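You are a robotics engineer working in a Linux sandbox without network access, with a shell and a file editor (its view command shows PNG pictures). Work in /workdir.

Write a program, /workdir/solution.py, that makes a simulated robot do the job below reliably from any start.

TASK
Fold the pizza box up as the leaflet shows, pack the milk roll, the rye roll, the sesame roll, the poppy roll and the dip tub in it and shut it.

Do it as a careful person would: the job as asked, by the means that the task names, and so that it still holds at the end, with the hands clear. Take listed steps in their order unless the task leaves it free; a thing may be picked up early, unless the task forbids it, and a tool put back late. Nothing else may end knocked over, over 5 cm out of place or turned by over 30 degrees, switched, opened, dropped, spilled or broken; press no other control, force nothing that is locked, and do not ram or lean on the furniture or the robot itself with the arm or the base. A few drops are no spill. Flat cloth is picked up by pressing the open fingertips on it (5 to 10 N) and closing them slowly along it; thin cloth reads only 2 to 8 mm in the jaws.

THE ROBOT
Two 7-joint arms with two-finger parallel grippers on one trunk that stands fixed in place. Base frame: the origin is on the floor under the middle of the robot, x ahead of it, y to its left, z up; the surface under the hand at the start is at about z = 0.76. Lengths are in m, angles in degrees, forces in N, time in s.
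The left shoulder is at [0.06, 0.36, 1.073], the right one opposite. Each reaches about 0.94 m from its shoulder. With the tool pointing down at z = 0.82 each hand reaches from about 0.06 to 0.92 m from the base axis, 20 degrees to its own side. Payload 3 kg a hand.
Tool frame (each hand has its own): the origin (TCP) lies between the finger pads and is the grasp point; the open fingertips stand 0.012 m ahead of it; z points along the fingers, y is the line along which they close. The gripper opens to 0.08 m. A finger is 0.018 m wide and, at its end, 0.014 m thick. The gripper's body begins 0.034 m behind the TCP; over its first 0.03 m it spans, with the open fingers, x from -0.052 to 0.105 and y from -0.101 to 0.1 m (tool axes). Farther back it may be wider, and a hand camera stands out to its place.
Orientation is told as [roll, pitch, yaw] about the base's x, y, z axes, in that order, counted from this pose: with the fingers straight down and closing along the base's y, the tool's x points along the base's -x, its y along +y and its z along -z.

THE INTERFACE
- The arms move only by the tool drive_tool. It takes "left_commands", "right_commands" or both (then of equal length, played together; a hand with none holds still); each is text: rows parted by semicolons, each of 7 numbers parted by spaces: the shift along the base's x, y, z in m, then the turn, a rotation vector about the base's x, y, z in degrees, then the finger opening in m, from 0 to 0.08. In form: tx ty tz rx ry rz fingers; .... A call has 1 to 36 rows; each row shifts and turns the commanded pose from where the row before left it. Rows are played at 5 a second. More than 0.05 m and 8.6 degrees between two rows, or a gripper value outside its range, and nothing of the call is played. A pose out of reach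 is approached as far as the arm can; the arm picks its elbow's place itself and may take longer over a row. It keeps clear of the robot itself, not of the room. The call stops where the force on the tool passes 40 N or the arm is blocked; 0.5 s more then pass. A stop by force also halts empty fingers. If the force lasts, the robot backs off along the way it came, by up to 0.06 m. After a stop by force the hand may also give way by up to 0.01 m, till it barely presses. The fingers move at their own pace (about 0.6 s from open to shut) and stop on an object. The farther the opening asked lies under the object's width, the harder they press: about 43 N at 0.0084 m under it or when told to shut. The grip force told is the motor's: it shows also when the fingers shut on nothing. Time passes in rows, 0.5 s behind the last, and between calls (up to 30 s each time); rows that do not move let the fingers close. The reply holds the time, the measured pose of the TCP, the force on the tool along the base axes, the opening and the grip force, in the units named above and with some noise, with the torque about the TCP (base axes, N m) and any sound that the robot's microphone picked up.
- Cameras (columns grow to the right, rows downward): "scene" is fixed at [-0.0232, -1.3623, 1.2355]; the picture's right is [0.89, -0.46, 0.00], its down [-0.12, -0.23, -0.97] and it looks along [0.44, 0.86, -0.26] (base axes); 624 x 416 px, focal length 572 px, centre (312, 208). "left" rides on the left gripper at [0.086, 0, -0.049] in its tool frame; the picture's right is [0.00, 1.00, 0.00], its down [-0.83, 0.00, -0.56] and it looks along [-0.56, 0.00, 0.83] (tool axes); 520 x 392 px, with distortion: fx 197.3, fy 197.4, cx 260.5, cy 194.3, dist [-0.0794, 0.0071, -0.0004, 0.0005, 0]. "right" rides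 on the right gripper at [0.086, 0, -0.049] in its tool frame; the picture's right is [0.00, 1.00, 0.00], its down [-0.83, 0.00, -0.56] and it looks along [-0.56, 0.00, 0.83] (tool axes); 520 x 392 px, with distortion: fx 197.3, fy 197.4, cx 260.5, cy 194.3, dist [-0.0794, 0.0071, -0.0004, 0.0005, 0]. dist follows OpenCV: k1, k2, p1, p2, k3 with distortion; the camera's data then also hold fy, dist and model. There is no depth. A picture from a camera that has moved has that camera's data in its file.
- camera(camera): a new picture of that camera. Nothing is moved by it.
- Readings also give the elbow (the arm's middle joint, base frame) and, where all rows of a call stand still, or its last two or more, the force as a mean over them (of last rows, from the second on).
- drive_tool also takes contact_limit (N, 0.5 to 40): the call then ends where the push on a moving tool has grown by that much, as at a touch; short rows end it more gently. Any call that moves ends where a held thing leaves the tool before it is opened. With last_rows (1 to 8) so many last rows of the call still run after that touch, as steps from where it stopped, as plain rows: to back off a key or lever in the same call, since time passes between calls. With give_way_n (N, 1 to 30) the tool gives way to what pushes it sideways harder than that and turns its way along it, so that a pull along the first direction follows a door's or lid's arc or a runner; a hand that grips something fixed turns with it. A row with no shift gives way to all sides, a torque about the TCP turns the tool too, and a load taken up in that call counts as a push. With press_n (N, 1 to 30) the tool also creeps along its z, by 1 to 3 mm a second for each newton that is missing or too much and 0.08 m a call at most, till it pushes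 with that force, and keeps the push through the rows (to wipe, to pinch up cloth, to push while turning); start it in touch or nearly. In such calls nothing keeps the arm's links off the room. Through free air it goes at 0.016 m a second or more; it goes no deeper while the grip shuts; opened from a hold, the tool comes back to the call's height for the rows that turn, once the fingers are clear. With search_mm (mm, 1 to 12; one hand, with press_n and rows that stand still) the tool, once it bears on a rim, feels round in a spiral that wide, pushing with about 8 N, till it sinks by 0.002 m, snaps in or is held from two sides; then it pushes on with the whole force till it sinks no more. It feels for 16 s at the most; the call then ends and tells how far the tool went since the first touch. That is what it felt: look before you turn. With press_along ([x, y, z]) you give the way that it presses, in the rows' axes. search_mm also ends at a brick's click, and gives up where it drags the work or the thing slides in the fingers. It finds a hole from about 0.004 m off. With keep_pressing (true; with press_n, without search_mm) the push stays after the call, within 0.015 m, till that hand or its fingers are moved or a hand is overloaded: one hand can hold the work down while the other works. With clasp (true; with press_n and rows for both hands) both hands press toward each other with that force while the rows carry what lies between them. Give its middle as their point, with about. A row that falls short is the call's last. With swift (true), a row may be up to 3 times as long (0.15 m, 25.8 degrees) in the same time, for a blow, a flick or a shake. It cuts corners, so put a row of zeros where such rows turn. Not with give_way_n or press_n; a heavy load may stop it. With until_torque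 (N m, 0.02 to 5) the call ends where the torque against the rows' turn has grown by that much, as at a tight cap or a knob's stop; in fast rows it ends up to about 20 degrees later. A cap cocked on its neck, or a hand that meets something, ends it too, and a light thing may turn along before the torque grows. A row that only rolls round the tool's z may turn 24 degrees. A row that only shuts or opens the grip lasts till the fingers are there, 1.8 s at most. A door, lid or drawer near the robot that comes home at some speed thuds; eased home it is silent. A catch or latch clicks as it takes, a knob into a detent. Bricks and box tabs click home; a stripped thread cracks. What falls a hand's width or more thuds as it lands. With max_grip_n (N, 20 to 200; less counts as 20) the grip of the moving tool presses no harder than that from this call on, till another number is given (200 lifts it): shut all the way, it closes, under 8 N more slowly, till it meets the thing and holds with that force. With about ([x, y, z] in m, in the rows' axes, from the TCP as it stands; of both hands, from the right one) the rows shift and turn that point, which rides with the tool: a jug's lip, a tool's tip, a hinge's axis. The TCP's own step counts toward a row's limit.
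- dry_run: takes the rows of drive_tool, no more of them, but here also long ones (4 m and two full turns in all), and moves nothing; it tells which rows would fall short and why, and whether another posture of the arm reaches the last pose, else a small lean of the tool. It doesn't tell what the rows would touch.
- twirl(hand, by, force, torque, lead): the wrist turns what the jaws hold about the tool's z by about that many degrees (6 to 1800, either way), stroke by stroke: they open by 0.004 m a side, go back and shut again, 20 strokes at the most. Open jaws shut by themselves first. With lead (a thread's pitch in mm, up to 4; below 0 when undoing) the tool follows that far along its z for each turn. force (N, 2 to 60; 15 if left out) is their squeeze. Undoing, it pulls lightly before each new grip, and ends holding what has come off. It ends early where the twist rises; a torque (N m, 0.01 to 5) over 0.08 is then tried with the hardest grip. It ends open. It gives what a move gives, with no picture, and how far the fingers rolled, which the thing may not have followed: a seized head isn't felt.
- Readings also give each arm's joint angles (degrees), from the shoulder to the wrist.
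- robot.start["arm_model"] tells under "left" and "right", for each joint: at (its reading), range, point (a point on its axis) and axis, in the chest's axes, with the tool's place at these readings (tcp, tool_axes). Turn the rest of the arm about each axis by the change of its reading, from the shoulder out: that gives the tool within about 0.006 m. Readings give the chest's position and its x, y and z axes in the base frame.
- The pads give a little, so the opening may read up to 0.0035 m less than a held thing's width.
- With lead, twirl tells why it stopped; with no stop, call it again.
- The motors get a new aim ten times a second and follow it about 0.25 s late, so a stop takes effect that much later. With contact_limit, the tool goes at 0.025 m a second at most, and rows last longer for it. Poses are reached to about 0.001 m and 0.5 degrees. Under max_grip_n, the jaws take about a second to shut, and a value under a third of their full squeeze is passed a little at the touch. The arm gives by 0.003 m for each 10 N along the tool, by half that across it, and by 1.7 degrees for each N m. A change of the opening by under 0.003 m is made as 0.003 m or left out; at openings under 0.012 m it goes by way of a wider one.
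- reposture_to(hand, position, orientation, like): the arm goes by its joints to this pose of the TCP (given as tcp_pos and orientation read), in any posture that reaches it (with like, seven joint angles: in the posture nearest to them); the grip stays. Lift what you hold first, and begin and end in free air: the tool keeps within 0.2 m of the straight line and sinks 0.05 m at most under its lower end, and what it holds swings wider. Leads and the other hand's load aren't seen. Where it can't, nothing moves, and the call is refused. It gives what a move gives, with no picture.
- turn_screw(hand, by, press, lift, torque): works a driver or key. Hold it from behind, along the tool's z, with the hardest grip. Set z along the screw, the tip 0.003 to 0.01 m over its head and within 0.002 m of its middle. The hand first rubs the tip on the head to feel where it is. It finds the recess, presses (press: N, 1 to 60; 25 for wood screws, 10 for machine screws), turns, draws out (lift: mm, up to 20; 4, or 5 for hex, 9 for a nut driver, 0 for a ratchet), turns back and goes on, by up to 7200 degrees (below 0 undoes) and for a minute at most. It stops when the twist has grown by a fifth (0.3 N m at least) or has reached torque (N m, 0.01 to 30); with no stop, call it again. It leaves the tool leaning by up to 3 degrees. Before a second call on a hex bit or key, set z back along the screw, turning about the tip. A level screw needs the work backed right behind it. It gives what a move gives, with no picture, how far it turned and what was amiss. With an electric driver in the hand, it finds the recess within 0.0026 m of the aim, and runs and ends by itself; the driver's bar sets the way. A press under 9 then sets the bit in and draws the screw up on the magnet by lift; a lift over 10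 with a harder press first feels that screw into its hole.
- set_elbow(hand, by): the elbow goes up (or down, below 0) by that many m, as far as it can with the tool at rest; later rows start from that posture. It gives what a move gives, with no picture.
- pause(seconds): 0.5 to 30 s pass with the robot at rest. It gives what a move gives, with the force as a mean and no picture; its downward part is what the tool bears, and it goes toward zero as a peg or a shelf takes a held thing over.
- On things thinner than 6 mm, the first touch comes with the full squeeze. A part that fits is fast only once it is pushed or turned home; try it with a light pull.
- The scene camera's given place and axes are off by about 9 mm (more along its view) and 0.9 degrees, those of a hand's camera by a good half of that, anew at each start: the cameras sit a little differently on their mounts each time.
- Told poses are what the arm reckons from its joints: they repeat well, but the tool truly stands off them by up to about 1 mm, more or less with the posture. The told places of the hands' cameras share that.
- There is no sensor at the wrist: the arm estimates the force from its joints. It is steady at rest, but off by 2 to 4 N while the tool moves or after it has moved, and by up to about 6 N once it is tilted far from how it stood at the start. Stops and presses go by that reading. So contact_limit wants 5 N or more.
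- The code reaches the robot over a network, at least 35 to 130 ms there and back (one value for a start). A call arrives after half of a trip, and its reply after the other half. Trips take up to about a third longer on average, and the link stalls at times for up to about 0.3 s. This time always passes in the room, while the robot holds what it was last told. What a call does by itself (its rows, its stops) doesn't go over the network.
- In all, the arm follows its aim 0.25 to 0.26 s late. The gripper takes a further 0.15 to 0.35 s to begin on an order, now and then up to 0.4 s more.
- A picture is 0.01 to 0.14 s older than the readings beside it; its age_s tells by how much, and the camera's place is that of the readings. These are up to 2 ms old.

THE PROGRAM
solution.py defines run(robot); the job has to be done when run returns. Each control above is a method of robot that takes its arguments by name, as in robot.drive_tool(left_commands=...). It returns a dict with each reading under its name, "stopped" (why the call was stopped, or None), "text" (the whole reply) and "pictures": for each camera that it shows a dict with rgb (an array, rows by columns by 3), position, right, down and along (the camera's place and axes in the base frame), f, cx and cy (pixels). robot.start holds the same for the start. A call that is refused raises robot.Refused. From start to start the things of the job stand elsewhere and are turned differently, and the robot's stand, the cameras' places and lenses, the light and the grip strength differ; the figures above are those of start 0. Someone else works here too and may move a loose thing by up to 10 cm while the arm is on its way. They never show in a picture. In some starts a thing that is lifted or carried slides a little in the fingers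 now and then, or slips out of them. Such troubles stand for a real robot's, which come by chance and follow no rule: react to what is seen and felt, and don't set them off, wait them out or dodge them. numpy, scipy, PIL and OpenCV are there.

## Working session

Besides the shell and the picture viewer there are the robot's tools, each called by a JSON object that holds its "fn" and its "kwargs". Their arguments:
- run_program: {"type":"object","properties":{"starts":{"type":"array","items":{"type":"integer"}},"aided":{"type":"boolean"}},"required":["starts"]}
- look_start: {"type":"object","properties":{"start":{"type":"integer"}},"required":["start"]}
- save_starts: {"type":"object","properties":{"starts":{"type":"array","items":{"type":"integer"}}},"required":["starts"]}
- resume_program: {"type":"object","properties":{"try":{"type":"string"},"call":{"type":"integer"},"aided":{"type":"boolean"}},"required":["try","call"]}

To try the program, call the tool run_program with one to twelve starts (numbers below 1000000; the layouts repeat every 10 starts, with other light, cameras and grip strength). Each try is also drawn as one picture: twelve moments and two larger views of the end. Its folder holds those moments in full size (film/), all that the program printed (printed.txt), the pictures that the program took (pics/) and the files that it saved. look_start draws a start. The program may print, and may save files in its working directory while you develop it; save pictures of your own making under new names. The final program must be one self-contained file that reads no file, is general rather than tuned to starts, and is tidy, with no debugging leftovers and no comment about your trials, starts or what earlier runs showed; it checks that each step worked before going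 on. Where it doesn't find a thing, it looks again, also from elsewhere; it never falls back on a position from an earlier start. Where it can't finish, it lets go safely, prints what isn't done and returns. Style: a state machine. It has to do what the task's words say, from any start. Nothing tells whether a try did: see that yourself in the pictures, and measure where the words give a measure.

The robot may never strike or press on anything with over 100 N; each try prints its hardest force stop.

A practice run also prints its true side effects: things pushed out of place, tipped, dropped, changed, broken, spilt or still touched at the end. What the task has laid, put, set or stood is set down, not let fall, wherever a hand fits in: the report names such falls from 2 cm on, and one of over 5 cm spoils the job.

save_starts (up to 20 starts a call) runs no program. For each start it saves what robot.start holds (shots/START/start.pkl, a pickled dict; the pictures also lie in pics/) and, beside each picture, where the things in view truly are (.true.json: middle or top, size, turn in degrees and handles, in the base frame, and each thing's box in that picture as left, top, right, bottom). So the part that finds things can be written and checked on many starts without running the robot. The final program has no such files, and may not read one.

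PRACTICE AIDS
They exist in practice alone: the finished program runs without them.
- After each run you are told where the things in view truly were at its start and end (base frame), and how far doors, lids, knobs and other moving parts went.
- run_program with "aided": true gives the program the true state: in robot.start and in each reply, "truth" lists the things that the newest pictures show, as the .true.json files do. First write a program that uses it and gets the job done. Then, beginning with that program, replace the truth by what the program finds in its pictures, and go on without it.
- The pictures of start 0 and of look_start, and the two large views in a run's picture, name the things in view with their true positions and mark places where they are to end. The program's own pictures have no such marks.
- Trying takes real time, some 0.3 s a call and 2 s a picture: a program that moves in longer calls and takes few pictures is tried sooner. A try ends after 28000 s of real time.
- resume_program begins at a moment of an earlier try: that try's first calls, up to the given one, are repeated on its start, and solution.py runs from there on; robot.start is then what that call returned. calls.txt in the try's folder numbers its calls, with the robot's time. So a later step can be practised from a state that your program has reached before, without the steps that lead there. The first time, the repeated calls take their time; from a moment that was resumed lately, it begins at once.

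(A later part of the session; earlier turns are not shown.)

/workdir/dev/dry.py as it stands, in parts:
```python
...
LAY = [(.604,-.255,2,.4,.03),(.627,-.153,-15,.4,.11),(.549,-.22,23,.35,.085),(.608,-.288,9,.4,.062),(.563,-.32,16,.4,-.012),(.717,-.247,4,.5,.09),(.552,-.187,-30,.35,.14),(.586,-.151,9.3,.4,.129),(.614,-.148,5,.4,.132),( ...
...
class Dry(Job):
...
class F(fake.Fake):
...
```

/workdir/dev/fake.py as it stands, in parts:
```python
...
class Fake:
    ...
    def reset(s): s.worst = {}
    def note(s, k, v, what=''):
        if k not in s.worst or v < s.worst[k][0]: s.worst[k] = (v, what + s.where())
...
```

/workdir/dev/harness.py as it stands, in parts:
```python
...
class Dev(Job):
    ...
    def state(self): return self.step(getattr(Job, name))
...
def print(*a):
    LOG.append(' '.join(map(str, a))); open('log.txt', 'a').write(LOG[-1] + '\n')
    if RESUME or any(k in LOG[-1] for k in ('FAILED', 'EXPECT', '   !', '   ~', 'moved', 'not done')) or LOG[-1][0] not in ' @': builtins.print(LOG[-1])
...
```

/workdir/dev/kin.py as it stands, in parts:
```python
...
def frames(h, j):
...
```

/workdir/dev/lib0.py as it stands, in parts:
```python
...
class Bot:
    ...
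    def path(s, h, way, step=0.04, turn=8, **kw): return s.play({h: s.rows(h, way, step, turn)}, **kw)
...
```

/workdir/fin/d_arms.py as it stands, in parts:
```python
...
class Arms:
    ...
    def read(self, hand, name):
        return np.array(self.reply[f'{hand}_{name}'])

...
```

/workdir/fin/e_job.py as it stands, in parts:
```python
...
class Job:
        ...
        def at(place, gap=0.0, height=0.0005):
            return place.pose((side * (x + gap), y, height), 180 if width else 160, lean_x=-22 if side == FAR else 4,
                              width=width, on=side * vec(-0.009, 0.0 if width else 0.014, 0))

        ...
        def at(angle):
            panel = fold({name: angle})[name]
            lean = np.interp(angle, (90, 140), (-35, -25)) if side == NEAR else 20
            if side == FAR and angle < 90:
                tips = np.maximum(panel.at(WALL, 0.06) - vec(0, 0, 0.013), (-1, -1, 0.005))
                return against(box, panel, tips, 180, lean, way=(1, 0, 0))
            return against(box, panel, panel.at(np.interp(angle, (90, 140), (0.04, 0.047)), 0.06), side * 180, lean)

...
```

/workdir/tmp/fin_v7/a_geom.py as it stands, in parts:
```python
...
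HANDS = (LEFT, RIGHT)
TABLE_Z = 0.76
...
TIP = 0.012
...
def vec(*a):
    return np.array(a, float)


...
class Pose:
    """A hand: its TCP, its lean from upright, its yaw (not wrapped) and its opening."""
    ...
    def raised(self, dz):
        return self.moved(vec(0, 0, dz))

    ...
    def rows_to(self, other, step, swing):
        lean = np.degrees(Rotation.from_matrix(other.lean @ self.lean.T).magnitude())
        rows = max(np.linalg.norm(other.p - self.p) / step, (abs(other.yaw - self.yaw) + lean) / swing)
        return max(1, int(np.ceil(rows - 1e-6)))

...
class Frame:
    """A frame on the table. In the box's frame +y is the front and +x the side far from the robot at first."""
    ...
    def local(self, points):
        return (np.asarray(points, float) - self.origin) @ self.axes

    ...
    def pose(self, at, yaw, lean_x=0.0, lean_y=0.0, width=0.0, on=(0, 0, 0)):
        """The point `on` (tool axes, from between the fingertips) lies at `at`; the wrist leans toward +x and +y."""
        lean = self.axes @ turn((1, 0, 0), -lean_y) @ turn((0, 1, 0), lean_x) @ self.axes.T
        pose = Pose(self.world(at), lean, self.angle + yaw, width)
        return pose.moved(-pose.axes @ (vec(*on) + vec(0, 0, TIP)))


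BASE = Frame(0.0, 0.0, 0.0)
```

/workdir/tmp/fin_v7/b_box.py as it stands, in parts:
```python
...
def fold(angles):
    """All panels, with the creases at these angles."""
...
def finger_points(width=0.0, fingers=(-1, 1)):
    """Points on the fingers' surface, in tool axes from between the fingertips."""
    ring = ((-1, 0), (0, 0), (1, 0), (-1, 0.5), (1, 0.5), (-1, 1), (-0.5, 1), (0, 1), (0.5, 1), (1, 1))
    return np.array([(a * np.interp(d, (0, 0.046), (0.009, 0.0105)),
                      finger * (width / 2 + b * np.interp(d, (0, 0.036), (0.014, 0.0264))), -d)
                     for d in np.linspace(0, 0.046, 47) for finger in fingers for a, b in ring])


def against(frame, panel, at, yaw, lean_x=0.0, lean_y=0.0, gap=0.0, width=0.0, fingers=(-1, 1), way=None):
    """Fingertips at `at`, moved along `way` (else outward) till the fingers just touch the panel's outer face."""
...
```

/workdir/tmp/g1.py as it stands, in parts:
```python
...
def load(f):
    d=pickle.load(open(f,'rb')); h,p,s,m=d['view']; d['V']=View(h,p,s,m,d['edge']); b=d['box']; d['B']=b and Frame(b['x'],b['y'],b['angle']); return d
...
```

{"fn": "run_program", "kwargs": {"starts": [5102,5109,5114,4003,4006], "aided": true}}

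```text
start 5102: the program ran to its end; ended at 880 s after 478 calls; force stops 0; side effects: none; picture: runs/148_start5102/film.png
truly, at the start (base frame, m): pizza box middle [0.549, -0.22, 0.761], turned -157.0 degrees; milk roll middle [0.437, 0.172, 0.782], turned -90.0 degrees; pizza box inside top [0.55, -0.221, 0.763], turned -157.0 degrees; rye roll middle [0.437, 0.088, 0.781], turned -65.0 degrees; sesame roll middle [0.523, 0.172, 0.781], turned -40.0 degrees; poppy roll middle [0.523, 0.088, 0.781], turned -15.0 degrees; dip tub middle [0.62, 0.086, 0.773], turned -82.0 degrees; pizza box left back ear middle [0.706, -0.286, 0.761], turned to 0.0 degrees (shut 90.0, open 0.0); pizza box left side middle [0.658, -0.173, 0.761], turned to 0.0 degrees (shut 90.0, open 0.0); pizza box back wall middle [0.598, -0.333, 0.761], turned to -0.0 degrees (shut 90.0, open 0.0); pizza box left lid wing middle [0.745, -0.402, 0.761], turned to 0.0 degrees (shut 90.0, open 0.0); pizza box lid middle [0.644, -0.442, 0.761], turned to 0.0 degrees (shut 90.0, open 0.0); pizza box right back ear middle [0.489, -0.379, 0.761], turned to 0.0 degrees (shut 90.0, open 0.0); pizza box right side middle [0.441, -0.266, 0.761], turned to 0.0 degrees (shut 90.0, open 0.0); pizza box left front ear middle [0.609, -0.061, 0.761], turned to -0.0 degrees (shut 90.0, open 0.0); pizza box leaflet middle [0.78, 0.21, 0.893], turned -75.0 degrees
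truly, at the end (base frame, m): pizza box wall top middle [0.506, -0.008, 0.815], turned to 88.3 degrees (shut 90.0, open 0.0); pizza box lid middle [0.505, -0.108, 0.812], turned to 94.1 degrees (shut 90.0, open 0.0); pizza box inner wall middle [0.506, -0.012, 0.789], turned to 90.9 degrees (shut 90.0, open 0.0); pizza box lid flap middle [0.506, -0.016, 0.787], turned to 85.7 degrees (shut 90.0, open 0.0); pizza box front wall middle [0.507, -0.005, 0.788], turned to 89.5 degrees (shut 90.0, open 0.0); pizza box right side middle [0.413, -0.1, 0.788], turned to 89.6 degrees (shut 90.0, open 0.0); pizza box left side middle [0.597, -0.103, 0.788], turned to 90.0 degrees (shut 90.0, open 0.0); pizza box back wall middle [0.504, -0.199, 0.788], turned to 87.7 degrees (shut 90.0, open 0.0); bread board middle [0.48, 0.13, 0.764], turned -90.0 degrees; pizza box leaflet middle [0.78, 0.21, 0.893], turned -75.0 degrees
truly, parts that move: pizza box left back ear turns from 90 (shut) to 0 (open) degrees: 0 at the start, -54.8 to 162.5 on the way, 89.5 at the end; pizza box left side turns from 90 (shut) to 0 (open) degrees: 0 at the start, -0.1 to 156.4 on the way, 90 at the end; pizza box back wall turns from 90 (shut) to 0 (open) degrees: -0 at the start, -0.1 to 90.5 on the way, 87.7 at the end; pizza box left lid wing turns from 90 (shut) to 0 (open) degrees: 0 at the start, 0 to 172 on the way, 92.4 at the end; pizza box lid turns from 90 (shut) to 0 (open) degrees: 0 at the start, -2.2 to 94.1 on the way, 94.1 at the end; pizza box right back ear turns from 90 (shut) to 0 (open) degrees: 0 at the start, -59.6 to 162.1 on the way, 89.5 at the end; pizza box right side turns from 90 (shut) to 0 (open) degrees: 0 at the start, 0 to 155.2 on the way, 89.6 at the end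; pizza box left front ear turns from 90 (shut) to 0 (open) degrees: -0 at the start, -63.3 to 163.6 on the way, 89.6 at the end

start 5109: the program ran to its end; ended at 923 s after 497 calls; force stops 1, the hardest at 40 N; side effects: none; picture: runs/148_start5109/film.png
truly, at the start (base frame, m): pizza box middle [0.676, -0.15, 0.761], turned -165.0 degrees; milk roll middle [0.584, 0.204, 0.782], turned -92.0 degrees; pizza box inside top [0.676, -0.152, 0.763], turned -165.0 degrees; rye roll middle [0.581, 0.12, 0.781], turned -67.0 degrees; sesame roll middle [0.67, 0.201, 0.781], turned -42.0 degrees; poppy roll middle [0.667, 0.117, 0.781], turned -17.0 degrees; dip tub middle [0.766, 0.132, 0.773], turned -91.0 degrees; pizza box right side middle [0.562, -0.182, 0.761], turned to 0.0 degrees (shut 90.0, open 0.0); pizza box right back ear middle [0.595, -0.3, 0.761], turned to 0.0 degrees (shut 90.0, open 0.0); pizza box right front ear middle [0.529, -0.063, 0.761], turned to -0.0 degrees (shut 90.0, open 0.0); pizza box back wall middle [0.709, -0.269, 0.761], turned to -0.0 degrees (shut 90.0, open 0.0); pizza box front wall middle [0.643, -0.031, 0.761], turned to -0.0 degrees (shut 90.0, open 0.0); pizza box wall top middle [0.635, -0.002, 0.761], turned to -0.0 degrees (shut 90.0, open 0.0); bread board middle [0.626, 0.161, 0.764], turned -92.0 degrees; pizza box inner wall middle [0.627, 0.026, 0.761], turned to -0.0 degrees (shut 90.0, open 0.0); pizza box right lid wing middle [0.637, -0.415, 0.761], turned to 0.0 degrees (shut 90.0, open 0.0)
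truly, at the end (base frame, m): pizza box wall top middle [0.62, -0.011, 0.815], turned to 86.5 degrees (shut 90.0, open 0.0); pizza box lid middle [0.619, -0.111, 0.813], turned to 93.0 degrees (shut 90.0, open 0.0); pizza box lid flap middle [0.62, -0.019, 0.79], turned to 86.8 degrees (shut 90.0, open 0.0); pizza box inner wall middle [0.62, -0.014, 0.789], turned to 92.7 degrees (shut 90.0, open 0.0); pizza box front wall middle [0.62, -0.007, 0.788], turned to 89.5 degrees (shut 90.0, open 0.0); pizza box right lid wing middle [0.533, -0.107, 0.793], turned to 91.2 degrees (shut 90.0, open 0.0); pizza box right side middle [0.528, -0.103, 0.788], turned to 90.1 degrees (shut 90.0, open 0.0); pizza box left lid wing middle [0.706, -0.109, 0.793], turned to 91.5 degrees (shut 90.0, open 0.0); pizza box left side middle [0.711, -0.105, 0.788], turned to 90.1 degrees (shut 90.0, open 0.0); pizza box back wall middle [0.619, -0.202, 0.788], turned to 87.6 degrees (shut 90.0, open 0.0); bread board middle [0.626, 0.161, 0.764], turned -92.0 degrees
truly, parts that move: pizza box right side turns from 90 (shut) to 0 (open) degrees: 0 at the start, 0 to 155.3 on the way, 90.1 at the end; pizza box right back ear turns from 90 (shut) to 0 (open) degrees: 0 at the start, -60 to 162.1 on the way, 89.5 at the end; pizza box right front ear turns from 90 (shut) to 0 (open) degrees: -0 at the start, -52.6 to 162.3 on the way, 89.6 at the end; pizza box back wall turns from 90 (shut) to 0 (open) degrees: -0 at the start, -0.1 to 90.5 on the way, 87.6 at the end; pizza box front wall turns from 90 (shut) to 0 (open) degrees: -0 at the start, -0.4 to 90.5 on the way, 89.5 at the end; pizza box wall top turns from 90 (shut) to 0 (open) degrees: -0 at the start, -0 to 97.4 on the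 way, 86.5 at the end; pizza box inner wall turns from 90 (shut) to 0 (open) degrees: -0 at the start, -0 to 110.4 on the way, 92.7 at the end; pizza box right lid wing turns from 90 (shut) to 0 (open) degrees: 0 at the start, 0 to 172 on the way, 91.2 at the end
   ! 194 inner_wall stopped in row 21 (left hand): the force on the tool passed its limit at 40 N (the reading
inner_wall: stopped in row 21 (left hand): the force on the tool passed its limit at 40 N (the readings are from after the stop)
   ! 403 stow stopped in row 1 (left hand): the held thing left the tool; the commanded pose is now the

start 5114: the program ran to its end; ended at 869 s after 463 calls; force stops 0; side effects: none; picture: runs/148_start5114/film.png
truly, at the start (base frame, m): pizza box middle [0.563, -0.32, 0.761], turned -164.0 degrees; milk roll middle [0.487, 0.072, 0.782], turned -90.0 degrees; pizza box inside top [0.564, -0.322, 0.763], turned -164.0 degrees; rye roll middle [0.487, -0.012, 0.781], turned -65.0 degrees; sesame roll middle [0.573, 0.072, 0.781], turned -40.0 degrees; poppy roll middle [0.573, -0.012, 0.781], turned -15.0 degrees; dip tub middle [0.666, -0.012, 0.773], turned -77.0 degrees; pizza box leaflet middle [0.83, 0.11, 0.893], turned -75.0 degrees; pizza box right side middle [0.449, -0.352, 0.761], turned to 0.0 degrees (shut 90.0, open 0.0); bread board middle [0.53, 0.03, 0.764], turned -90.0 degrees; pizza box right front ear middle [0.417, -0.234, 0.761], turned to -0.0 degrees (shut 90.0, open 0.0); pizza box right back ear middle [0.482, -0.47, 0.761], turned to 0.0 degrees (shut 90.0, open 0.0); pizza box front wall middle [0.53, -0.201, 0.761], turned to -0.0 degrees (shut 90.0, open 0.0); pizza box wall top middle [0.522, -0.173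, 0.761], turned to -0.0 degrees (shut 90.0, open 0.0); pizza box back wall middle [0.596, -0.439, 0.761], turned to -0.0 degrees (shut 90.0, open 0.0); pizza box inner wall middle [0.514, -0.144, 0.761], turned to 0.0 degrees (shut 90.0, open 0.0)
truly, at the end (base frame, m): pizza box wall top middle [0.517, -0.092, 0.815], turned to 88.4 degrees (shut 90.0, open 0.0); pizza box lid middle [0.516, -0.192, 0.813], turned to 93.2 degrees (shut 90.0, open 0.0); pizza box lid flap middle [0.517, -0.1, 0.79], turned to 86.6 degrees (shut 90.0, open 0.0); pizza box inner wall middle [0.517, -0.095, 0.789], turned to 90.9 degrees (shut 90.0, open 0.0); pizza box front wall middle [0.517, -0.088, 0.788], turned to 89.5 degrees (shut 90.0, open 0.0); pizza box right lid wing middle [0.43, -0.189, 0.792], turned to 91.6 degrees (shut 90.0, open 0.0); pizza box right side middle [0.425, -0.185, 0.788], turned to 89.8 degrees (shut 90.0, open 0.0); pizza box left lid wing middle [0.602, -0.19, 0.792], turned to 91.9 degrees (shut 90.0, open 0.0); pizza box left side middle [0.608, -0.186, 0.788], turned to 90.0 degrees (shut 90.0, open 0.0); pizza box back wall middle [0.516, -0.283, 0.788], turned to 87.7 degrees (shut 90.0, open 0.0); bread board middle [0.53, 0.03, 0.764], turned -90.0 degrees; pizza box leaflet middle [0.83, 0.11, 0.893], turned -75.0 degrees
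truly, parts that move: pizza box right side turns from 90 (shut) to 0 (open) degrees: 0 at the start, 0 to 155.3 on the way, 89.8 at the end; pizza box right front ear turns from 90 (shut) to 0 (open) degrees: -0 at the start, -52.3 to 163.6 on the way, 89.6 at the end; pizza box right back ear turns from 90 (shut) to 0 (open) degrees: 0 at the start, -59.9 to 161.9 on the way, 89.5 at the end; pizza box front wall turns from 90 (shut) to 0 (open) degrees: -0 at the start, -0.3 to 90.5 on the way, 89.5 at the end; pizza box wall top turns from 90 (shut) to 0 (open) degrees: -0 at the start, -0 to 97.9 on the way, 88.4 at the end; pizza box back wall turns from 90 (shut) to 0 (open) degrees: -0 at the start, -0.1 to 90.5 on the way, 87.7 at the end; pizza box inner wall turns from 90 (shut) to 0 (open) degrees: 0 at the start, 0 to 110.1 on the way, 90.9 at the end; pizza box left side turns from 90 (shut) to 0 (open) degrees: 0 at the start, -0.1 to 156.4 on the way, 90 at the end

start 4003: the program ran to its end; ended at 881 s after 474 calls; force stops 0; side effects: none; picture: runs/148_start4003/film.png
truly, at the start (base frame, m): pizza box middle [0.608, -0.288, 0.761], turned -171.0 degrees; milk roll middle [0.47, 0.145, 0.782], turned -77.0 degrees; pizza box inside top [0.608, -0.29, 0.763], turned -171.0 degrees; rye roll middle [0.488, 0.063, 0.781], turned -52.0 degrees; sesame roll middle [0.554, 0.164, 0.781], turned -27.0 degrees; poppy roll middle [0.572, 0.082, 0.781], turned -2.0 degrees; dip tub middle [0.671, 0.062, 0.773], turned -99.0 degrees; bread board middle [0.521, 0.114, 0.764], turned -77.0 degrees; pizza box front wall middle [0.588, -0.166, 0.761], turned to -0.0 degrees (shut 90.0, open 0.0); pizza box leaflet middle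 [0.83, 0.16, 0.893], turned -75.0 degrees; pizza box wall top middle [0.583, -0.137, 0.761], turned to -0.0 degrees (shut 90.0, open 0.0); pizza box right side middle [0.491, -0.307, 0.761], turned to 0.0 degrees (shut 90.0, open 0.0); pizza box right front ear middle [0.472, -0.186, 0.761], turned to -0.0 degrees (shut 90.0, open 0.0); pizza box inner wall middle [0.579, -0.108, 0.761], turned to -0.0 degrees (shut 90.0, open 0.0); pizza box left side middle [0.725, -0.269, 0.761], turned to 0.0 degrees (shut 90.0, open 0.0); pizza box left front ear middle [0.705, -0.148, 0.761], turned to -0.0 degrees (shut 90.0, open 0.0)
truly, at the end (base frame, m): pizza box wall top middle [0.525, -0.022, 0.815], turned to 87.4 degrees (shut 90.0, open 0.0); pizza box lid middle [0.522, -0.123, 0.814], turned to 92.8 degrees (shut 90.0, open 0.0); pizza box lid flap middle [0.524, -0.03, 0.791], turned to 87.0 degrees (shut 90.0, open 0.0); pizza box inner wall middle [0.525, -0.026, 0.789], turned to 91.8 degrees (shut 90.0, open 0.0); pizza box front wall middle [0.525, -0.019, 0.788], turned to 89.5 degrees (shut 90.0, open 0.0); pizza box right lid wing middle [0.435, -0.117, 0.793], turned to 92.0 degrees (shut 90.0, open 0.0); pizza box right side middle [0.43, -0.113, 0.788], turned to 89.6 degrees (shut 90.0, open 0.0); pizza box left side middle [0.613, -0.118, 0.788], turned to 89.7 degrees (shut 90.0, open 0.0); pizza box back wall middle [0.519, -0.213, 0.788], turned to 87.6 degrees (shut 90.0, open 0.0); bread board middle [0.521, 0.114, 0.764], turned -77.0 degrees; pizza box leaflet middle [0.83, 0.16, 0.893], turned -75.0 degrees
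truly, parts that move: pizza box front wall turns from 90 (shut) to 0 (open) degrees: -0 at the start, -0.7 to 90.5 on the way, 89.5 at the end; pizza box wall top turns from 90 (shut) to 0 (open) degrees: -0 at the start, -0.1 to 97.5 on the way, 87.4 at the end; pizza box right side turns from 90 (shut) to 0 (open) degrees: 0 at the start, 0 to 155.4 on the way, 89.6 at the end; pizza box right front ear turns from 90 (shut) to 0 (open) degrees: -0 at the start, -52.5 to 162.3 on the way, 89.6 at the end; pizza box inner wall turns from 90 (shut) to 0 (open) degrees: -0 at the start, -0 to 112.9 on the way, 91.8 at the end; pizza box left side turns from 90 (shut) to 0 (open) degrees: 0 at the start, -0.1 to 156.5 on the way, 89.7 at the end; pizza box left front ear turns from 90 (shut) to 0 (open) degrees: -0 at the start, -63.6 to 163 on the way, 89.6 at the end; pizza box back wall turns from 90 (shut) to 0 (open) degrees: -0 at the start, -0.1 to 90.5 on the way, 87.6 at the end

start 4006: the program ran to its end; ended at 901 s after 476 calls; force stops 0; side effects: none; picture: runs/148_start4006/film.png
truly, at the start (base frame, m): pizza box middle [0.552, -0.188, 0.761], turned 150.0 degrees; milk roll middle [0.435, 0.242, 0.782], turned -88.0 degrees; pizza box inside top [0.551, -0.189, 0.763], turned 150.0 degrees; rye roll middle [0.439, 0.158, 0.781], turned -63.0 degrees; sesame roll middle [0.521, 0.245, 0.781], turned -38.0 degrees; poppy roll middle [0.525, 0.162, 0.781], turned -13.0 degrees; dip tub middle [0.625, 0.14, 0.773], turned -90.0 degrees; bread board middle [0.48, 0.202, 0.764], turned -88.0 degrees; pizza box leaflet middle [0.78, 0.26, 0.893], turned -75.0 degrees; pizza box right side middle [0.449, -0.129, 0.761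], turned to 0.0 degrees (shut 90.0, open 0.0); pizza box front wall middle [0.613, -0.08, 0.761], turned to -0.0 degrees (shut 90.0, open 0.0); pizza box right front ear middle [0.51, -0.023, 0.761], turned to -0.0 degrees (shut 90.0, open 0.0); pizza box wall top middle [0.628, -0.054, 0.761], turned to -0.0 degrees (shut 90.0, open 0.0); pizza box back wall middle [0.491, -0.295, 0.761], turned to -0.0 degrees (shut 90.0, open 0.0); pizza box left side middle [0.655, -0.246, 0.761], turned to 0.0 degrees (shut 90.0, open 0.0); pizza box right back ear middle [0.389, -0.236, 0.761], turned to 0.0 degrees (shut 90.0, open 0.0)
truly, at the end (base frame, m): pizza box middle [0.506, -0.104, 0.761], turned -180.0 degrees; pizza box wall top middle [0.506, -0.011, 0.815], turned to 88.7 degrees (shut 90.0, open 0.0); pizza box lid middle [0.506, -0.111, 0.813], turned to 93.0 degrees (shut 90.0, open 0.0); pizza box lid flap middle [0.506, -0.019, 0.79], turned to 86.7 degrees (shut 90.0, open 0.0); pizza box inner wall middle [0.506, -0.015, 0.789], turned to 90.6 degrees (shut 90.0, open 0.0); pizza box front wall middle [0.506, -0.007, 0.788], turned to 89.5 degrees (shut 90.0, open 0.0); pizza box right side middle [0.414, -0.104, 0.788], turned to 89.9 degrees (shut 90.0, open 0.0); pizza box left lid wing middle [0.592, -0.108, 0.792], turned to 91.3 degrees (shut 90.0, open 0.0); pizza box left side middle [0.597, -0.104, 0.788], turned to 89.9 degrees (shut 90.0, open 0.0); pizza box back wall middle [0.506, -0.202, 0.788], turned to 87.7 degrees (shut 90.0, open 0.0); bread board middle [0.48, 0.202, 0.764], turned -88.0 degrees; pizza box leaflet middle [0.78, 0.26, 0.893], turned -75.0 degrees
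truly, parts that move: pizza box right side turns from 90 (shut) to 0 (open) degrees: 0 at the start, 0 to 155.3 on the way, 89.9 at the end; pizza box front wall turns from 90 (shut) to 0 (open) degrees: -0 at the start, -0.4 to 90.5 on the way, 89.5 at the end; pizza box right front ear turns from 90 (shut) to 0 (open) degrees: -0 at the start, -53 to 162.7 on the way, 89.6 at the end; pizza box wall top turns from 90 (shut) to 0 (open) degrees: -0 at the start, -0 to 97.9 on the way, 88.7 at the end; pizza box back wall turns from 90 (shut) to 0 (open) degrees: -0 at the start, -0.1 to 90.5 on the way, 87.7 at the end; pizza box left side turns from 90 (shut) to 0 (open) degrees: 0 at the start, -0.1 to 156.7 on the way, 89.9 at the end; pizza box right back ear turns from 90 (shut) to 0 (open) degrees: 0 at the start, -59.7 to 161 on the way, 89.5 at the end; pizza box inner wall turns from 90 (shut) to 0 (open) degrees: -0 at the start, -0 to 110.2 on the way, 90.6 at the end
```

```bash
cd /workdir && for d in runs/148_*; do echo $d $(grep -h "touch" $d/log.txt | awk '{print $3, $4}') "| pushes" $(grep -c place_blank $d/log.txt) $(grep -h "stayed\|moved" $d/log.txt); done; sed -n '/front_ears/,/back_wall/p' runs/148_start5109/log.txt; sed -n '185,215p' runs/148_start5109/calls.txt | cut -c1-220; grep -n "stow\|see\|feel" runs/148_start5109/log.txt | tail -40
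```

```text
runs/148_start4003 right 0.3 right 0.3 right 0.3 left 0.5 | pushes 3
runs/148_start4006 right 0.2 right 0.4 right 0.3 right 0.2 left 0.3 | pushes 4
runs/148_start5102 right -3.1 right -2.5 right -1.8 left 0.1 | pushes 3
runs/148_start5109 right 0.1 right 0.2 right 0.2 left 0.4 | pushes 3
runs/148_start5114 right 0.5 right 0.5 right 0.4 left 0.1 | pushes 3
@144 front_ears
   look 155 (0.548 -0.150 0.2) err 1.5 0.4 -0.1 231/247 | sn 88/? sf 91/?
   look 170 (0.550 -0.149 0.0) err 1.6 0.4 -0.2 66/71 | sn 88/? sf 85/? efF 86/86 enF 89/87
@170 square_sides
   look 180 (0.550 -0.149 -0.4) err 1.0 0.3 -0.1 214/219 | sn 90/? sf 91/?
@180 front_wall
   look 193 (0.554 -0.148 -1.2) err 1.6 1.0 0.1 87/89 | fw 40/?
@193 inner_wall
   ! 194 inner_wall stopped in row 21 (left hand): the force on the tool passed its limit at 40 N (the reading
inner_wall: stopped in row 21 (left hand): the force on the tool passed its limit at 40 N (the readings are from after the stop)
   look 203 (0.554 -0.148 -1.1) err 1.7 0.1 -0.5 197/217 | fw 36/38 wt -4/1 iw 11/1
@203 inner_wall
   - 212 inner_wall stopped in row 1 (left hand): the held thing left the tool; the commanded pose is now the 
@214 lock_tabs
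@228 lock_tabs
   look 244 (0.554 -0.147 -1.5) err 1.5 0.5 -0.3 202/232 | 
@244 back_wall
185 371.6 s drive_tool
186 372.3 s drive_tool
187 373.5 s drive_tool
188 380.2 s drive_tool
189 381.0 s drive_tool
190 382.6 s drive_tool
191 385.2 s reposture_to
192 387.4 s drive_tool
193 387.4 s camera
194 392.8 s drive_tool
195 394.8 s drive_tool
196 395.6 s drive_tool
197 397.1 s drive_tool
198 398.1 s drive_tool
199 401.9 s drive_tool
200 402.7 s reposture_to
201 403.7 s reposture_to
202 403.8 s camera
203 403.9 s camera
204 409.4 s drive_tool
205 411.6 s drive_tool
206 412.5 s drive_tool
207 413.3 s drive_tool
208 418.2 s drive_tool
209 421.6 s drive_tool
210 426.0 s drive_tool
211 429.6 s drive_tool
212 430.8 s drive_tool
213 431.5 s drive_tool
214 433.8 s drive_tool
215 435.2 s drive_tool
4:   see 16 None False 5
51:   see 321 milk roll [0. 0.] yaw 2 floor 0.008/0.008 
52:   see 324 milk roll [2. 1.] yaw 2 floor 0.008/0.008 
53:   feel 50.5 50.0/0.1 50.0/0.2 50.0/0.1 50.0/0.1 50.0/0.0 50.0/0.0 = 0.05
54:   feel 48.9 48.7/0.0 48.8/0.2 48.8/0.4 48.8/0.7 48.8/0.1 48.8/0.8 = 0.50
56:   feel 47.3 47.3/0.8 47.3/0.5 47.3/0.8 47.3/1.1 47.2/0.8 47.2/1.0 = 0.93
57:@346 stow
59:   see 354 milk roll [1. 1.] yaw -1 floor 0.003/0.003 lies [ 0. -0.] tilt 0
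62:   see 357 rye roll [1. 1.] yaw 3 floor 0.008/0.008 
63:   see 360 rye roll [0. 1.] yaw 0 floor 0.008/0.008 
64:   feel 50.5 52.1/3.6 52.1/4.3 52.1/4.2 52.1/4.0 52.1/3.6 52.1/3.6 = 3.85
65:@367 stow
67:   see 375 rye roll [1. 0.] yaw -1 floor 0.003/0.003 lies [-1. -0.] tilt 0
70:   see 378 sesame roll [0. 1.] yaw 5 floor 0.008/0.008 
71:   see 381 sesame roll [0. 1.] yaw 1 floor 0.008/0.008 
72:   feel 50.5 50.2/0.0 50.0/0.1 50.0/0.1 50.0/0.1 50.0/0.0 50.0/0.1 = 0.08
73:   feel 48.9 50.0/0.0 50.0/0.2 50.0/0.1 50.0/0.1 50.0/0.0 50.0/0.0 = 0.05
74:   feel 47.3 47.4/0.5 47.4/0.6 47.4/1.1 47.4/0.8 47.4/0.6 47.4/0.5 = 0.75
75:@402 stow
76:   ! 403 stow stopped in row 1 (left hand): the held thing left the tool; the commanded pose is now the 
78:   see 411 sesame roll [1. 1.] yaw -3 floor 0.003/0.003 lies [-1.  0.] tilt 0
81:   see 414 poppy roll [-0.  1.] yaw -2 floor 0.008/0.008 
82:   see 417 poppy roll [0. 1.] yaw -2 floor 0.008/0.008 
83:   feel 50.5 50.5/0.0 50.5/0.1 50.5/0.0 50.5/0.1 50.5/0.1 50.5/0.1 = 0.08
84:   feel 48.9 48.6/0.0 48.6/0.5 48.6/0.3 48.6/0.9 48.6/0.0 48.6/0.4 = 0.40
86:   feel 47.3 46.9/0.9 46.9/1.4 46.9/0.9 46.9/0.6 46.9/0.2 46.9/1.1 = 0.70
87:@439 stow
89:   see 447 poppy roll [0. 1.] yaw -5 floor 0.003/0.003 lies [-0. -1.] tilt 0
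92:   see 450 dip tub [1. 1.] yaw 8 floor 0.000/0.000 
93:   see 453 dip tub [1. 1.] yaw 4 floor 0.000/0.000 
94:   feel 50.5 52.2/3.0 52.2/3.1 52.2/2.1 52.2/2.2 52.2/2.6 52.2/2.9 = 2.45
95:@460 stow
97:   see 468 dip tub [2. 0.] yaw 9 floor 0.003/0.003 lies [-1. -0.] tilt 0
```

```bash
cd /workdir && ls runs/148_start5109 runs/148_start5109/film; ls runs/148_start5109/pics | sed -n '20,50p'; cat cat.py; cat fin/b_box.py | sed -n '1,200p' | grep -n "def against" -A22
```

```text
runs/148_start5109:
calls.txt
film
film.png
log.txt
pics
printed.txt
solution.py
state000.pkl
state014.pkl
state017.pkl
state026.pkl
state035.pkl
state038.pkl
state068.pkl
state091.pkl
state112.pkl
state144.pkl
state170.pkl
state180.pkl
state193.pkl
state203.pkl
state214.pkl
state228.pkl
state244.pkl
state259.pkl
state266.pkl
state278.pkl
state301.pkl
state318.pkl
state319.pkl
state346.pkl
state352.pkl
state354.pkl
state355.pkl
state367.pkl
state373.pkl
state375.pkl
state376.pkl
state402.pkl
state409.pkl
state411.pkl
state412.pkl
state439.pkl
state445.pkl
state447.pkl
state448.pkl
state460.pkl
state466.pkl
state468.pkl
state479.pkl
state488.pkl

runs/148_start5109/film:
00_0s.png
01_35s.png
02_71s.png
03_108s.png
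04_153s.png
05_212s.png
06_335s.png
07_464s.png
08_603s.png
09_709s.png
10_829s.png
11_923s.png
020_left.png
033_right.json
033_right.png
045_right.json
045_right.png
053_right.json
053_right.png
055_left.json
055_left.png
058_left.json
058_left.png
060_left.json
060_left.png
087_left.json
087_left.png
088_right.json
088_right.png
115_left.json
115_left.png
116_right.json
116_right.png
141_right.json
141_right.png
152_left.json
152_left.png
153_right.json
153_right.png
178_right.json
178_right.png
189_left.json
189_left.png
import sys,glob,cv2,numpy as np
# cat.py RUN name[:x0,y0,x1,y1] ... -> tmp/v.png
d=sorted(glob.glob('/workdir/runs/%s*'%sys.argv[1]))[-1]; ims=[]
for a in sys.argv[2:]:
    n,*c=a.split(':'); f=(glob.glob(d+'/pics/'+n+'*.png')+glob.glob(d+'/'+n+'*.png'))[0]; im=cv2.imread(f)
    if c: x0,y0,x1,y1=map(int,c[0].split(',')); im=im[y0:y1,x0:x1]
    ims.append(cv2.resize(im,None,fx=392/im.shape[0],fy=392/im.shape[0],interpolation=cv2.INTER_CUBIC)[:392])
rows=[np.hstack(ims[i:i+3]) for i in range(0,len(ims),3)]; W=max(r.shape[1] for r in rows)
cv2.imwrite('/workdir/tmp/v.png',np.vstack([np.pad(r,((0,0),(0,W-r.shape[1]),(0,0))) for r in rows]))
102:def against(frame, panel, at, yaw, lean_x=0.0, lean_y=0.0, gap=0.0, width=0.0, fingers=(-1, 1), way=None):
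103-    """Fingertips at `at`, moved along `way` (else outward) till the fingers just touch the panel's outer face."""
104-    way = -panel.n if way is None else vec(*way)
105-    points = at + finger_points(width, fingers) @ BASE.pose(at, yaw, lean_x, lean_y).axes.T
106-    depth = ((points - panel.origin) @ panel.n + CARD / 2) / -(way @ panel.n)
107-    over = panel.covers(points + depth[:, None] * way)
108-    return frame.pose(at + ((depth[over] if over.any() else depth).max() + gap) * way, yaw, lean_x, lean_y, width)
109-
110-
111-def pinch(frame, at, back, camera, width=0.0, out=0.0):
112-    """The TCP lies at `at`, or `out` from there; the wrist and the camera lie in these two directions."""
113-    axes = frame.axes @ np.column_stack([camera, np.cross(camera, back), -back])
114-    return Pose.from_axes(frame.world(at + out * back), axes, 0, width)
```

```bash
cd /workdir && ls runs/148_start5109/pics | grep png | sed -n '18,26p'; python cat.py 148_start5109 189_left 198_left 199_right 2>&1 | tail -1; python - <<'EOF'
import pickle,sys,glob,numpy as np
exec(''.join(open(f).read() for f in sorted(glob.glob('/workdir/fin/*.py'))))
S=pickle.load(open('/workdir/runs/148_start5109/state193.pkl','rb'))
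print(S['box'], {k:round(v,1) for k,v in S['job']['bends'].items()}, S['holds'])
print({k:v for k,v in S['reply'].items() if k!='text'})
box=Frame(*S['box']); start=S['job']['bends']['front wall']; width=.04
def inner(wall, curl):
    return fold({'front wall': wall, 'wall top': 0.52 * curl, 'inner wall': 0.48 * curl})['inner wall']
def behind(wall, curl, gap=0.0):
    panel, lean = inner(wall, curl), np.interp(wall + curl, (60, 120), (22, 0))
    corner = panel.at(0.0525) - vec(0, 0, np.interp(wall, (30, 90), (0.02, 0.009)))
    tips = corner - BASE.pose(corner, -180, lean_y=lean).axes[:, 1] * (width / 2 + 0.014)
    return against(box, panel, tips, -180, lean_y=lean, gap=gap, width=width, fingers=(1,), way=(0, 1, 0))
p=behind(start,0,.015); a=Pose(*S['aim']['left']); top=p.raised(max(0,TABLE_Z+.16-p.p[2]))
print('rows',1,a.rows_to(top,.04,8),2,top.rows_to(p,.04,8), box.local(top.p), box.local(p.p), p.axes)
for s in (-1,1):
  for d in (0,.014): print(s,d,np.round(box.local(p.p+p.axes@vec(0,s*(width/2+d),TIP)),4))
for w in (start,38,36): print(w, inner(w,0).at(.0525), inner(w,0).at(.06))
EOF
```

```text
088_right.png
115_left.png
116_right.png
141_right.png
152_left.png
153_right.png
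178_right.png
189_left.png
190_right.png
IndexError: list index out of range
(np.float64(0.5551638994133141), np.float64(-0.1469151773206729), np.float64(-1.085544403382149)) {('side', 1): np.float64(91.3), 'back wall': 0.0, ('side', -1): np.float64(90.0), ('ear', -1, 1): np.int64(89), ('ear', -1, -1): np.int64(89), ('ear', 1, 1): np.int64(86), ('ear', 1, -1): np.int64(92), 'front wall': np.float64(40.0)} {'right'}
{'stopped': None, 'time_s': 387.4, 'left_tcp_pos': [0.552, 0.0514, 0.9529], 'left_orientation': [0.0, -0.3, -90.5], 'left_contact_force': [-0.3, 1.6, 1.5], 'left_mean force': [-0.43, 1.37, 1.38], 'left_ft_torque': [-0.21, -0.03, -0.23], 'left_gripper_width': 0.08, 'left_finger_force': 0.1, 'left_joint angles': [-30.2, 32.3, 67.3, 117.1, -36.6, 55.2, -34.2], 'left_elbow': [0.2669, 0.393, 1.323], 'right_tcp_pos': [0.5517, -0.2699, 0.7751], 'right_orientation': [0.0, 0.3, 178.8], 'right_contact_force': [-3.3, 1.5, 24.1], 'right_mean force': [-3.4, 1.49, 24.02], 'right_ft_torque': [-0.28, -0.27, -0.32], 'right_gripper_width': 0.0798, 'right_finger_force': 0.1, 'right_joint angles': [-63.2, 68.0, 69.0, 128.6, -84.5, 60.2, -119.0], 'right_elbow': [0.266, -0.597, 1.1639], "left joints allow a turn about the tool's z of": [190.0, -170.0], 'chest position': [-0.0005, 0.0001, 1.0728], 'chest axes': [[1.0, 0.0, 0.0004], [0.0, 1.0, -0.0002], [-0.0004, 0.0002, 1.0]]}
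rows 1 15 2 3 [2.00417248e-17 2.32406862e-01 1.60000000e-01] [2.00417248e-17 2.32406862e-01 5.40850930e-02] [[ 9.99820524e-01 -1.75656748e-02 -7.09699329e-03]
 [-1.89451905e-02 -9.27017447e-01 -3.74539360e-01]
 [ 5.72653305e-17  3.74606593e-01 -9.27183855e-01]]
-1 0 [0.     0.2465 0.0355]
-1 0.014 [0.     0.2594 0.0302]
1 0 [-0.      0.2094  0.0505]
1 0.014 [-0.      0.1964  0.0557]
40.02878925926722 [0.         0.18264365 0.0738569 ] [0.         0.18838656 0.07868069]
38 [0.         0.18515121 0.07076192] [0.         0.19106129 0.07537938]
36 [0.         0.18751441 0.06762584] [0.         0.19358204 0.07203423]
```

```bash
cd /workdir && ls runs/148_start5109/pics | grep png | sed -n '26,32p'; python cat.py 148_start5109 189_left 203_left 213_left 2>&1 | tail -1; python - <<'EOF'
import pickle,sys,glob,numpy as np
for n in (193,203,214,319,355):
    S=pickle.load(open('/workdir/runs/148_start5109/state%03d.pkl'%n,'rb'))
    print(n, np.round(S['box'],4), S['job']['goods_y'], {k:np.round(v,3).tolist() for k,v in S['goods'].items()})
EOF
```

```text
190_right.png
208_left.png
218_left.png
219_right.png
233_left.png
243_left.png
244_right.png
IndexError: list index out of range
193 [ 0.5552 -0.1469 -1.0855] 0.11823783152692832 {'milk roll': [0.582, 0.206, 0.0, 0.008], 'rye roll': [0.58, 0.121, 26.0, 0.008], 'sesame roll': [0.669, 0.204, 53.0, 0.008], 'poppy roll': [0.666, 0.118, 68.0, 0.008], 'dip tub': [0.765, 0.133, 3.0, 0.0]}
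203 [ 0.5557 -0.1476 -1.6015] 0.11823783152692832 {'milk roll': [0.582, 0.206, 0.0, 0.008], 'rye roll': [0.58, 0.121, 26.0, 0.008], 'sesame roll': [0.669, 0.204, 53.0, 0.008], 'poppy roll': [0.666, 0.118, 68.0, 0.008], 'dip tub': [0.765, 0.133, 3.0, 0.0]}
214 [ 0.5557 -0.1476 -1.6015] 0.11823783152692832 {'milk roll': [0.582, 0.206, 0.0, 0.008], 'rye roll': [0.58, 0.121, 26.0, 0.008], 'sesame roll': [0.669, 0.204, 53.0, 0.008], 'poppy roll': [0.666, 0.118, 68.0, 0.008], 'dip tub': [0.765, 0.133, 3.0, 0.0]}
319 [ 0.6118 -0.1058 -0.339 ] 0.11823783152692832 {'milk roll': [0.582, 0.206, 0.0, 0.008], 'rye roll': [0.58, 0.121, 26.0, 0.008], 'sesame roll': [0.669, 0.204, 53.0, 0.008], 'poppy roll': [0.666, 0.118, 68.0, 0.008], 'dip tub': [0.765, 0.133, 3.0, 0.0]}
355 [ 0.6118 -0.1058 -0.339 ] 0.11823783152692832 {'milk roll': [0.559, -0.136, -4.0, 0.003], 'rye roll': [0.598, 0.132, 7.0, 0.008], 'sesame roll': [0.671, 0.203, 56.0, 0.008], 'poppy roll': [0.669, 0.119, 75.0, 0.008], 'dip tub': [0.765, 0.133, 3.0, 0.0]}
```

```bash
cd /workdir && python cat.py 148_start5109 208_left 218_left 233_left; grep -n "" runs/148_start5109/calls.txt | sed -n '1,3p'
```

```text
1:1 1.3 s drive_tool
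2:2 2.6 s drive_tool
3:3 2.7 s camera
```

View /workdir/tmp/v.png

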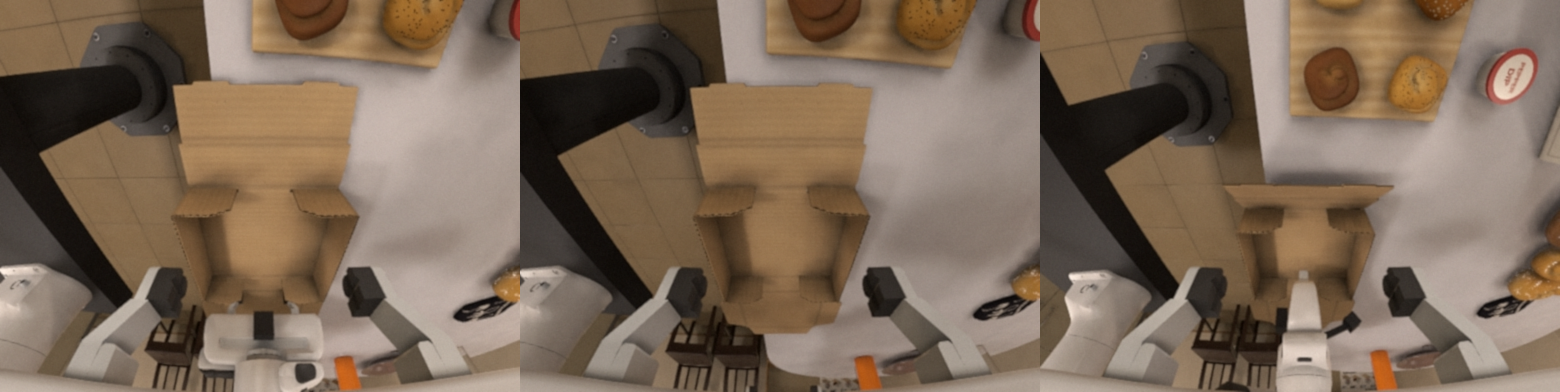

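```bash
cd /workdir; cat dev/fake.py | cut -c1-260; grep -n "def finger_points" -A10 fin/b_box.py
```

```text
"""Kinematic stand-in for the robot: min-norm IK, reports joint margins and clearances."""
import numpy as np, pickle
from scipy.spatial.transform import Rotation as Rot
import kin
R0 = np.diag([-1.0, 1.0, -1.0])
class Fake:
    class Refused(Exception): pass
    def __init__(s, edge, j=None, bias=0.0):
        s.edge = edge; s.j = j or {'left': np.array([9.6, -17.9, 8.9, 125.2, 2.9, 72.4, 17.3]), 'right': np.array([2.0, -7.1, 3.3, 129.8, 0.5, 57.3, 4.9])}
        s.j = {h: np.array(v, float) for h, v in s.j.items()}
        s.w = {'left': 0.08, 'right': 0.08}; s.t = 0; s.bias = bias; s.cmd = {h: kin.frames(h, s.j[h])[7].copy() for h in s.j}; s.reset(); s.start = s.reply()
    def where(s):
        import sys
        f = sys._getframe(); out = []
        while f:
            if type(f.f_locals.get('self')).__name__ == 'Dry' and f.f_code.co_name not in ('view_from',): out.append('%s+%d' % (f.f_code.co_name, f.f_lineno - f.f_code.co_firstlineno))
            f = f.f_back
        return ' ' + '<'.join(out[:2])
    def reset(s): s.worst = {}
    def note(s, k, v, what=''):
        if k not in s.worst or v < s.worst[k][0]: s.worst[k] = (v, what + s.where())
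    def report(s, tag):
        print('%-12s' % tag, *(['L', np.round(s.j['left']).astype(int).tolist(), 'R', np.round(s.j['right']).astype(int).tolist()] if getattr(s, 'verbose', 0) else []), '|', ' '.join('%s=%.0f(%s)' % (k, *v) for k, v in s.worst.items() if v[0] < {'m': 8, 'g': 2
    def reply(s, text=''):
        r = {'stopped': None, 'text': text, 'time_s': s.t}
        for h in s.j:
            Fs = kin.frames(h, s.j[h]); T = Fs[7]
            r.update({h + '_tcp_pos': T[:3, 3].copy(), h + '_orientation': Rot.from_matrix(T[:3, :3] @ R0).as_euler('xyz', degrees=True), h + '_contact_force': [0, 0, 0], h + '_ft_torque': [0, 0, 0], h + '_gripper_width': max(s.w[h], 0.0027), h + '_finger_forc
        return r
    def survey(s, hands):
        S = {h: kin.spheres(h, s.j[h], s.w[h]) for h in s.j}
        g = kin.gap(S['left'], S['right']); s.note('gap', g[0] * 1000, g[1] + '/' + g[2])
        for h in hands:
            m = np.minimum(s.j[h] - kin.LO, kin.HI - s.j[h]); m[3] = min(kin.HI[3] - s.j[h][3], s.j[h][3] - 27 + 10); s.note('m' + h[0], m.min(), 'j%d' % (m.argmin() + 1))
            g = kin.selfgap(S[h]); s.note('gself' + h[0], g[0] * 1000, g[2])
            C, r, n = S[h]; keep = np.array([k not in ('base', 'shoulder', 'finger') for k in n]); arm = np.array([k not in ('base', 'shoulder', 'finger', 'hand', 'cam', 'box', 'stalk') for k in n])
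            d = np.hypot((s.edge - C[:, 0]).clip(0), (C[:, 2] - 0.76).clip(0)) - r + 0.022 * ~arm; d[~keep] = 9; s.note('table' + h[0], d.min() * 1000, n[d.argmin()])
            d = np.hypot((C[:, 0] - 0.18).clip(0), (C[:, 2] - 0.74).clip(0)) - r; d[~keep] = 9; s.note('tplate' + h[0], d.min() * 1000, n[d.argmin()])
    def drive_tool(s, left_commands=None, right_commands=None, **kw):
        rows = {h: np.array([[float(x) for x in r.split()] for r in c.split(';')]) for h, c in (('left', left_commands), ('right', right_commands)) if c}
        for i in range(len(next(iter(rows.values())))):
            for h, R in rows.items():
                r = R[i]; assert np.linalg.norm(r[:3]) <= 0.05 and np.linalg.norm(r[3:6]) <= 8.6 and 0 <= r[6] <= 0.08, r
                T = s.cmd[h]; T[:3, 3] += r[:3]; T[:3, :3] = Rot.from_rotvec(r[3:6], degrees=True).as_matrix() @ T[:3, :3]; s.w[h] = r[6]
                s.j[h], a, b = kin.ik(h, T[:3, 3], T[:3, :3], s.j[h], it=25, bias=s.bias); s.note('err' + h[0], -max(a * 1000, b))
            s.t += 0.2; s.survey(rows)
        if getattr(s, 'trace', '') and s.trace in s.where(): print('    ', s.where(), *[(h[0], np.round(s.j[h]).astype(int).tolist()) for h in rows])
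        s.t += 0.6; return s.reply()
    def pause(s, seconds): s.t += seconds; return s.reply()
    def reposture_to(s, hand, position, orientation, like=None):
        R = Rot.from_euler('xyz', orientation, degrees=True).as_matrix() @ R0
        s.j[hand], a, b = kin.ik(hand, np.array(position), R, np.clip(like, kin.LO, kin.HI), it=100, bias=0); s.note('err' + hand[0], -max(a * 1000, b))
        s.cmd[hand] = kin.frames(hand, s.j[hand])[7].copy(); s.t += 3; return s.reply()
    def set_elbow(s, hand, by):
        T = s.cmd[hand]; z = lambda j: kin.frames(hand, j)[3][2, 3]; goal = z(s.j[hand]) + by
        for _ in range(200):
            j = s.j[hand]; n = np.linalg.svd(kin.jac(hand, kin.frames(hand, j)))[2][-1]
            c = min((kin.ik(hand, T[:3, 3], T[:3, :3], j + g * n, it=8, bias=0)[0] for g in (-1, 1)), key=lambda q: abs(z(q) - goal))
            if abs(z(c) - goal) >= abs(z(j) - goal): break
            s.j[hand] = c
        s.t += 2; return s.reply()
94:def finger_points(width=0.0, fingers=(-1, 1)):
95-    """Points on the fingers' surface, in tool axes from between the fingertips."""
96-    ring = ((-1, 0), (0, 0), (1, 0), (-1, 0.5), (1, 0.5), (-1, 1), (-0.5, 1), (0, 1), (0.5, 1), (1, 1))
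97-    return np.array([(a * np.interp(d, (0, 0.046), (0.009, 0.0105)),
98-                      finger * (width / 2 + b * np.interp(d, (0, 0.036), (0.014, 0.0264))), -d)
99-                     for d in np.linspace(0, 0.046, 47) for finger in fingers for a, b in ring])
100-
101-
102-def against(frame, panel, at, yaw, lean_x=0.0, lean_y=0.0, gap=0.0, width=0.0, fingers=(-1, 1), way=None):
103-    """Fingertips at `at`, moved along `way` (else outward) till the fingers just touch the panel's outer face."""
104-    way = -panel.n if way is None else vec(*way)
```

```bash
cd /workdir && cat > dev/goodsgap.py <<'EOF'
"""How far the hands stay (in y) from the goods' front, for parts lower than the goods' tops, before packing."""
import sys, glob; sys.path.insert(0, '/workdir/dev')
import fake, kin, pickle
src = open('/workdir/dev/dry.py').read().split('import os\n')[0]
exec(src)
body = np.array([(x, y, -0.046 - d) for x in (-0.03, 0.03) for y in np.linspace(-0.1, 0.1, 9) for d in (0, 0.03)] + [(x, y, -0.058 - d) for x in (0.06, 0.085, 0.11) for y in (-0.02, 0.02) for d in (0, 0.03)] + [(-0.055, y, -0.046) for y in (-0.02, 0.02)])
_survey = F.survey
def survey(s, hands):
    _survey(s, hands)
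    for h in hands:
        T = kin.frames(h, s.j[h])[7]; P = np.vstack([finger_points(s.w[h]), body]) + (0, 0, TIP); P = P @ T[:3, :3].T + T[:3, 3]
        for tag, top, front in (('goods', 0.042, item_y - 0.028), ('board', 0.012, item_y - 0.055)):
            low = P[(P[:, 2] < TABLE_Z + top) & (P[:, 0] > edge + 0.01)]
            if len(low): s.note(tag + h[0], 1000 * (front - low[:, 1].max()), 'z%.0f' % (1000 * (low[low[:, 1].argmax(), 2] - TABLE_Z)))
F.survey = survey
for i in map(int, sys.argv[1]):
    x, y, th, edge, item_y = LAY[i]; s = pickle.load(open(f'/workdir/shots/{i}/start.pkl', 'rb'))
    r = F(edge, {h: s[h + '_joint angles'] for h in HANDS}); job = Dry(r); state = job.survey; print('== layout', i)
    while state:
        name = state.__name__; state = state()
        out = ['%s=%.0f(%s)' % (k, *v) for k, v in r.worst.items() if k[:5] in ('goods', 'board') and v[0] < 25]
        if out and name not in ('grasp', 'stow', 'find_good'): print('%-14s' % name, *out)
        r.reset()
EOF
python dev/goodsgap.py 0123456789
```

```text
== layout 0
inner_wall     goodsl=-99(z41 inner_wall+33)
back_wall      goodsl=4(z38 back_wall+15)
raise_lid      goodsl=-137(z39 raise_lid+25)
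== layout 1
inner_wall     goodsl=-99(z41 inner_wall+33)
raise_lid      goodsl=-94(z39 raise_lid+25)
== layout 2
inner_wall     goodsl=-99(z41 inner_wall+33)
wings          goodsl=-8(z38 wings+12)
raise_lid      goodsl=-119(z39 raise_lid+25)
== layout 3
inner_wall     goodsl=-99(z41 inner_wall+33)
raise_lid      goodsl=-137(z39 raise_lid+25)
== layout 4
inner_wall     goodsl=-99(z41 inner_wall+33)
back_wall      goodsl=4(z38 back_wall+15)
raise_lid      goodsl=-137(z39 raise_lid+25)
== layout 5
inner_wall     goodsl=-99(z41 inner_wall+33)
raise_lid      goodsl=-114(z39 raise_lid+25)
== layout 6
inner_wall     goodsl=-79(z41 inner_wall+33)
raise_lid      goodsl=-64(z39 raise_lid+25)
== layout 7
inner_wall     goodsl=-90(z41 inner_wall+33)
raise_lid      goodsl=-75(z39 raise_lid+25)
== layout 8
inner_wall     goodsl=-87(z41 inner_wall+33)
raise_lid      goodsl=-72(z39 raise_lid+25)
== layout 9
inner_wall     goodsl=-99(z41 inner_wall+33)
raise_lid      goodsl=-87(z39 raise_lid+25)
```

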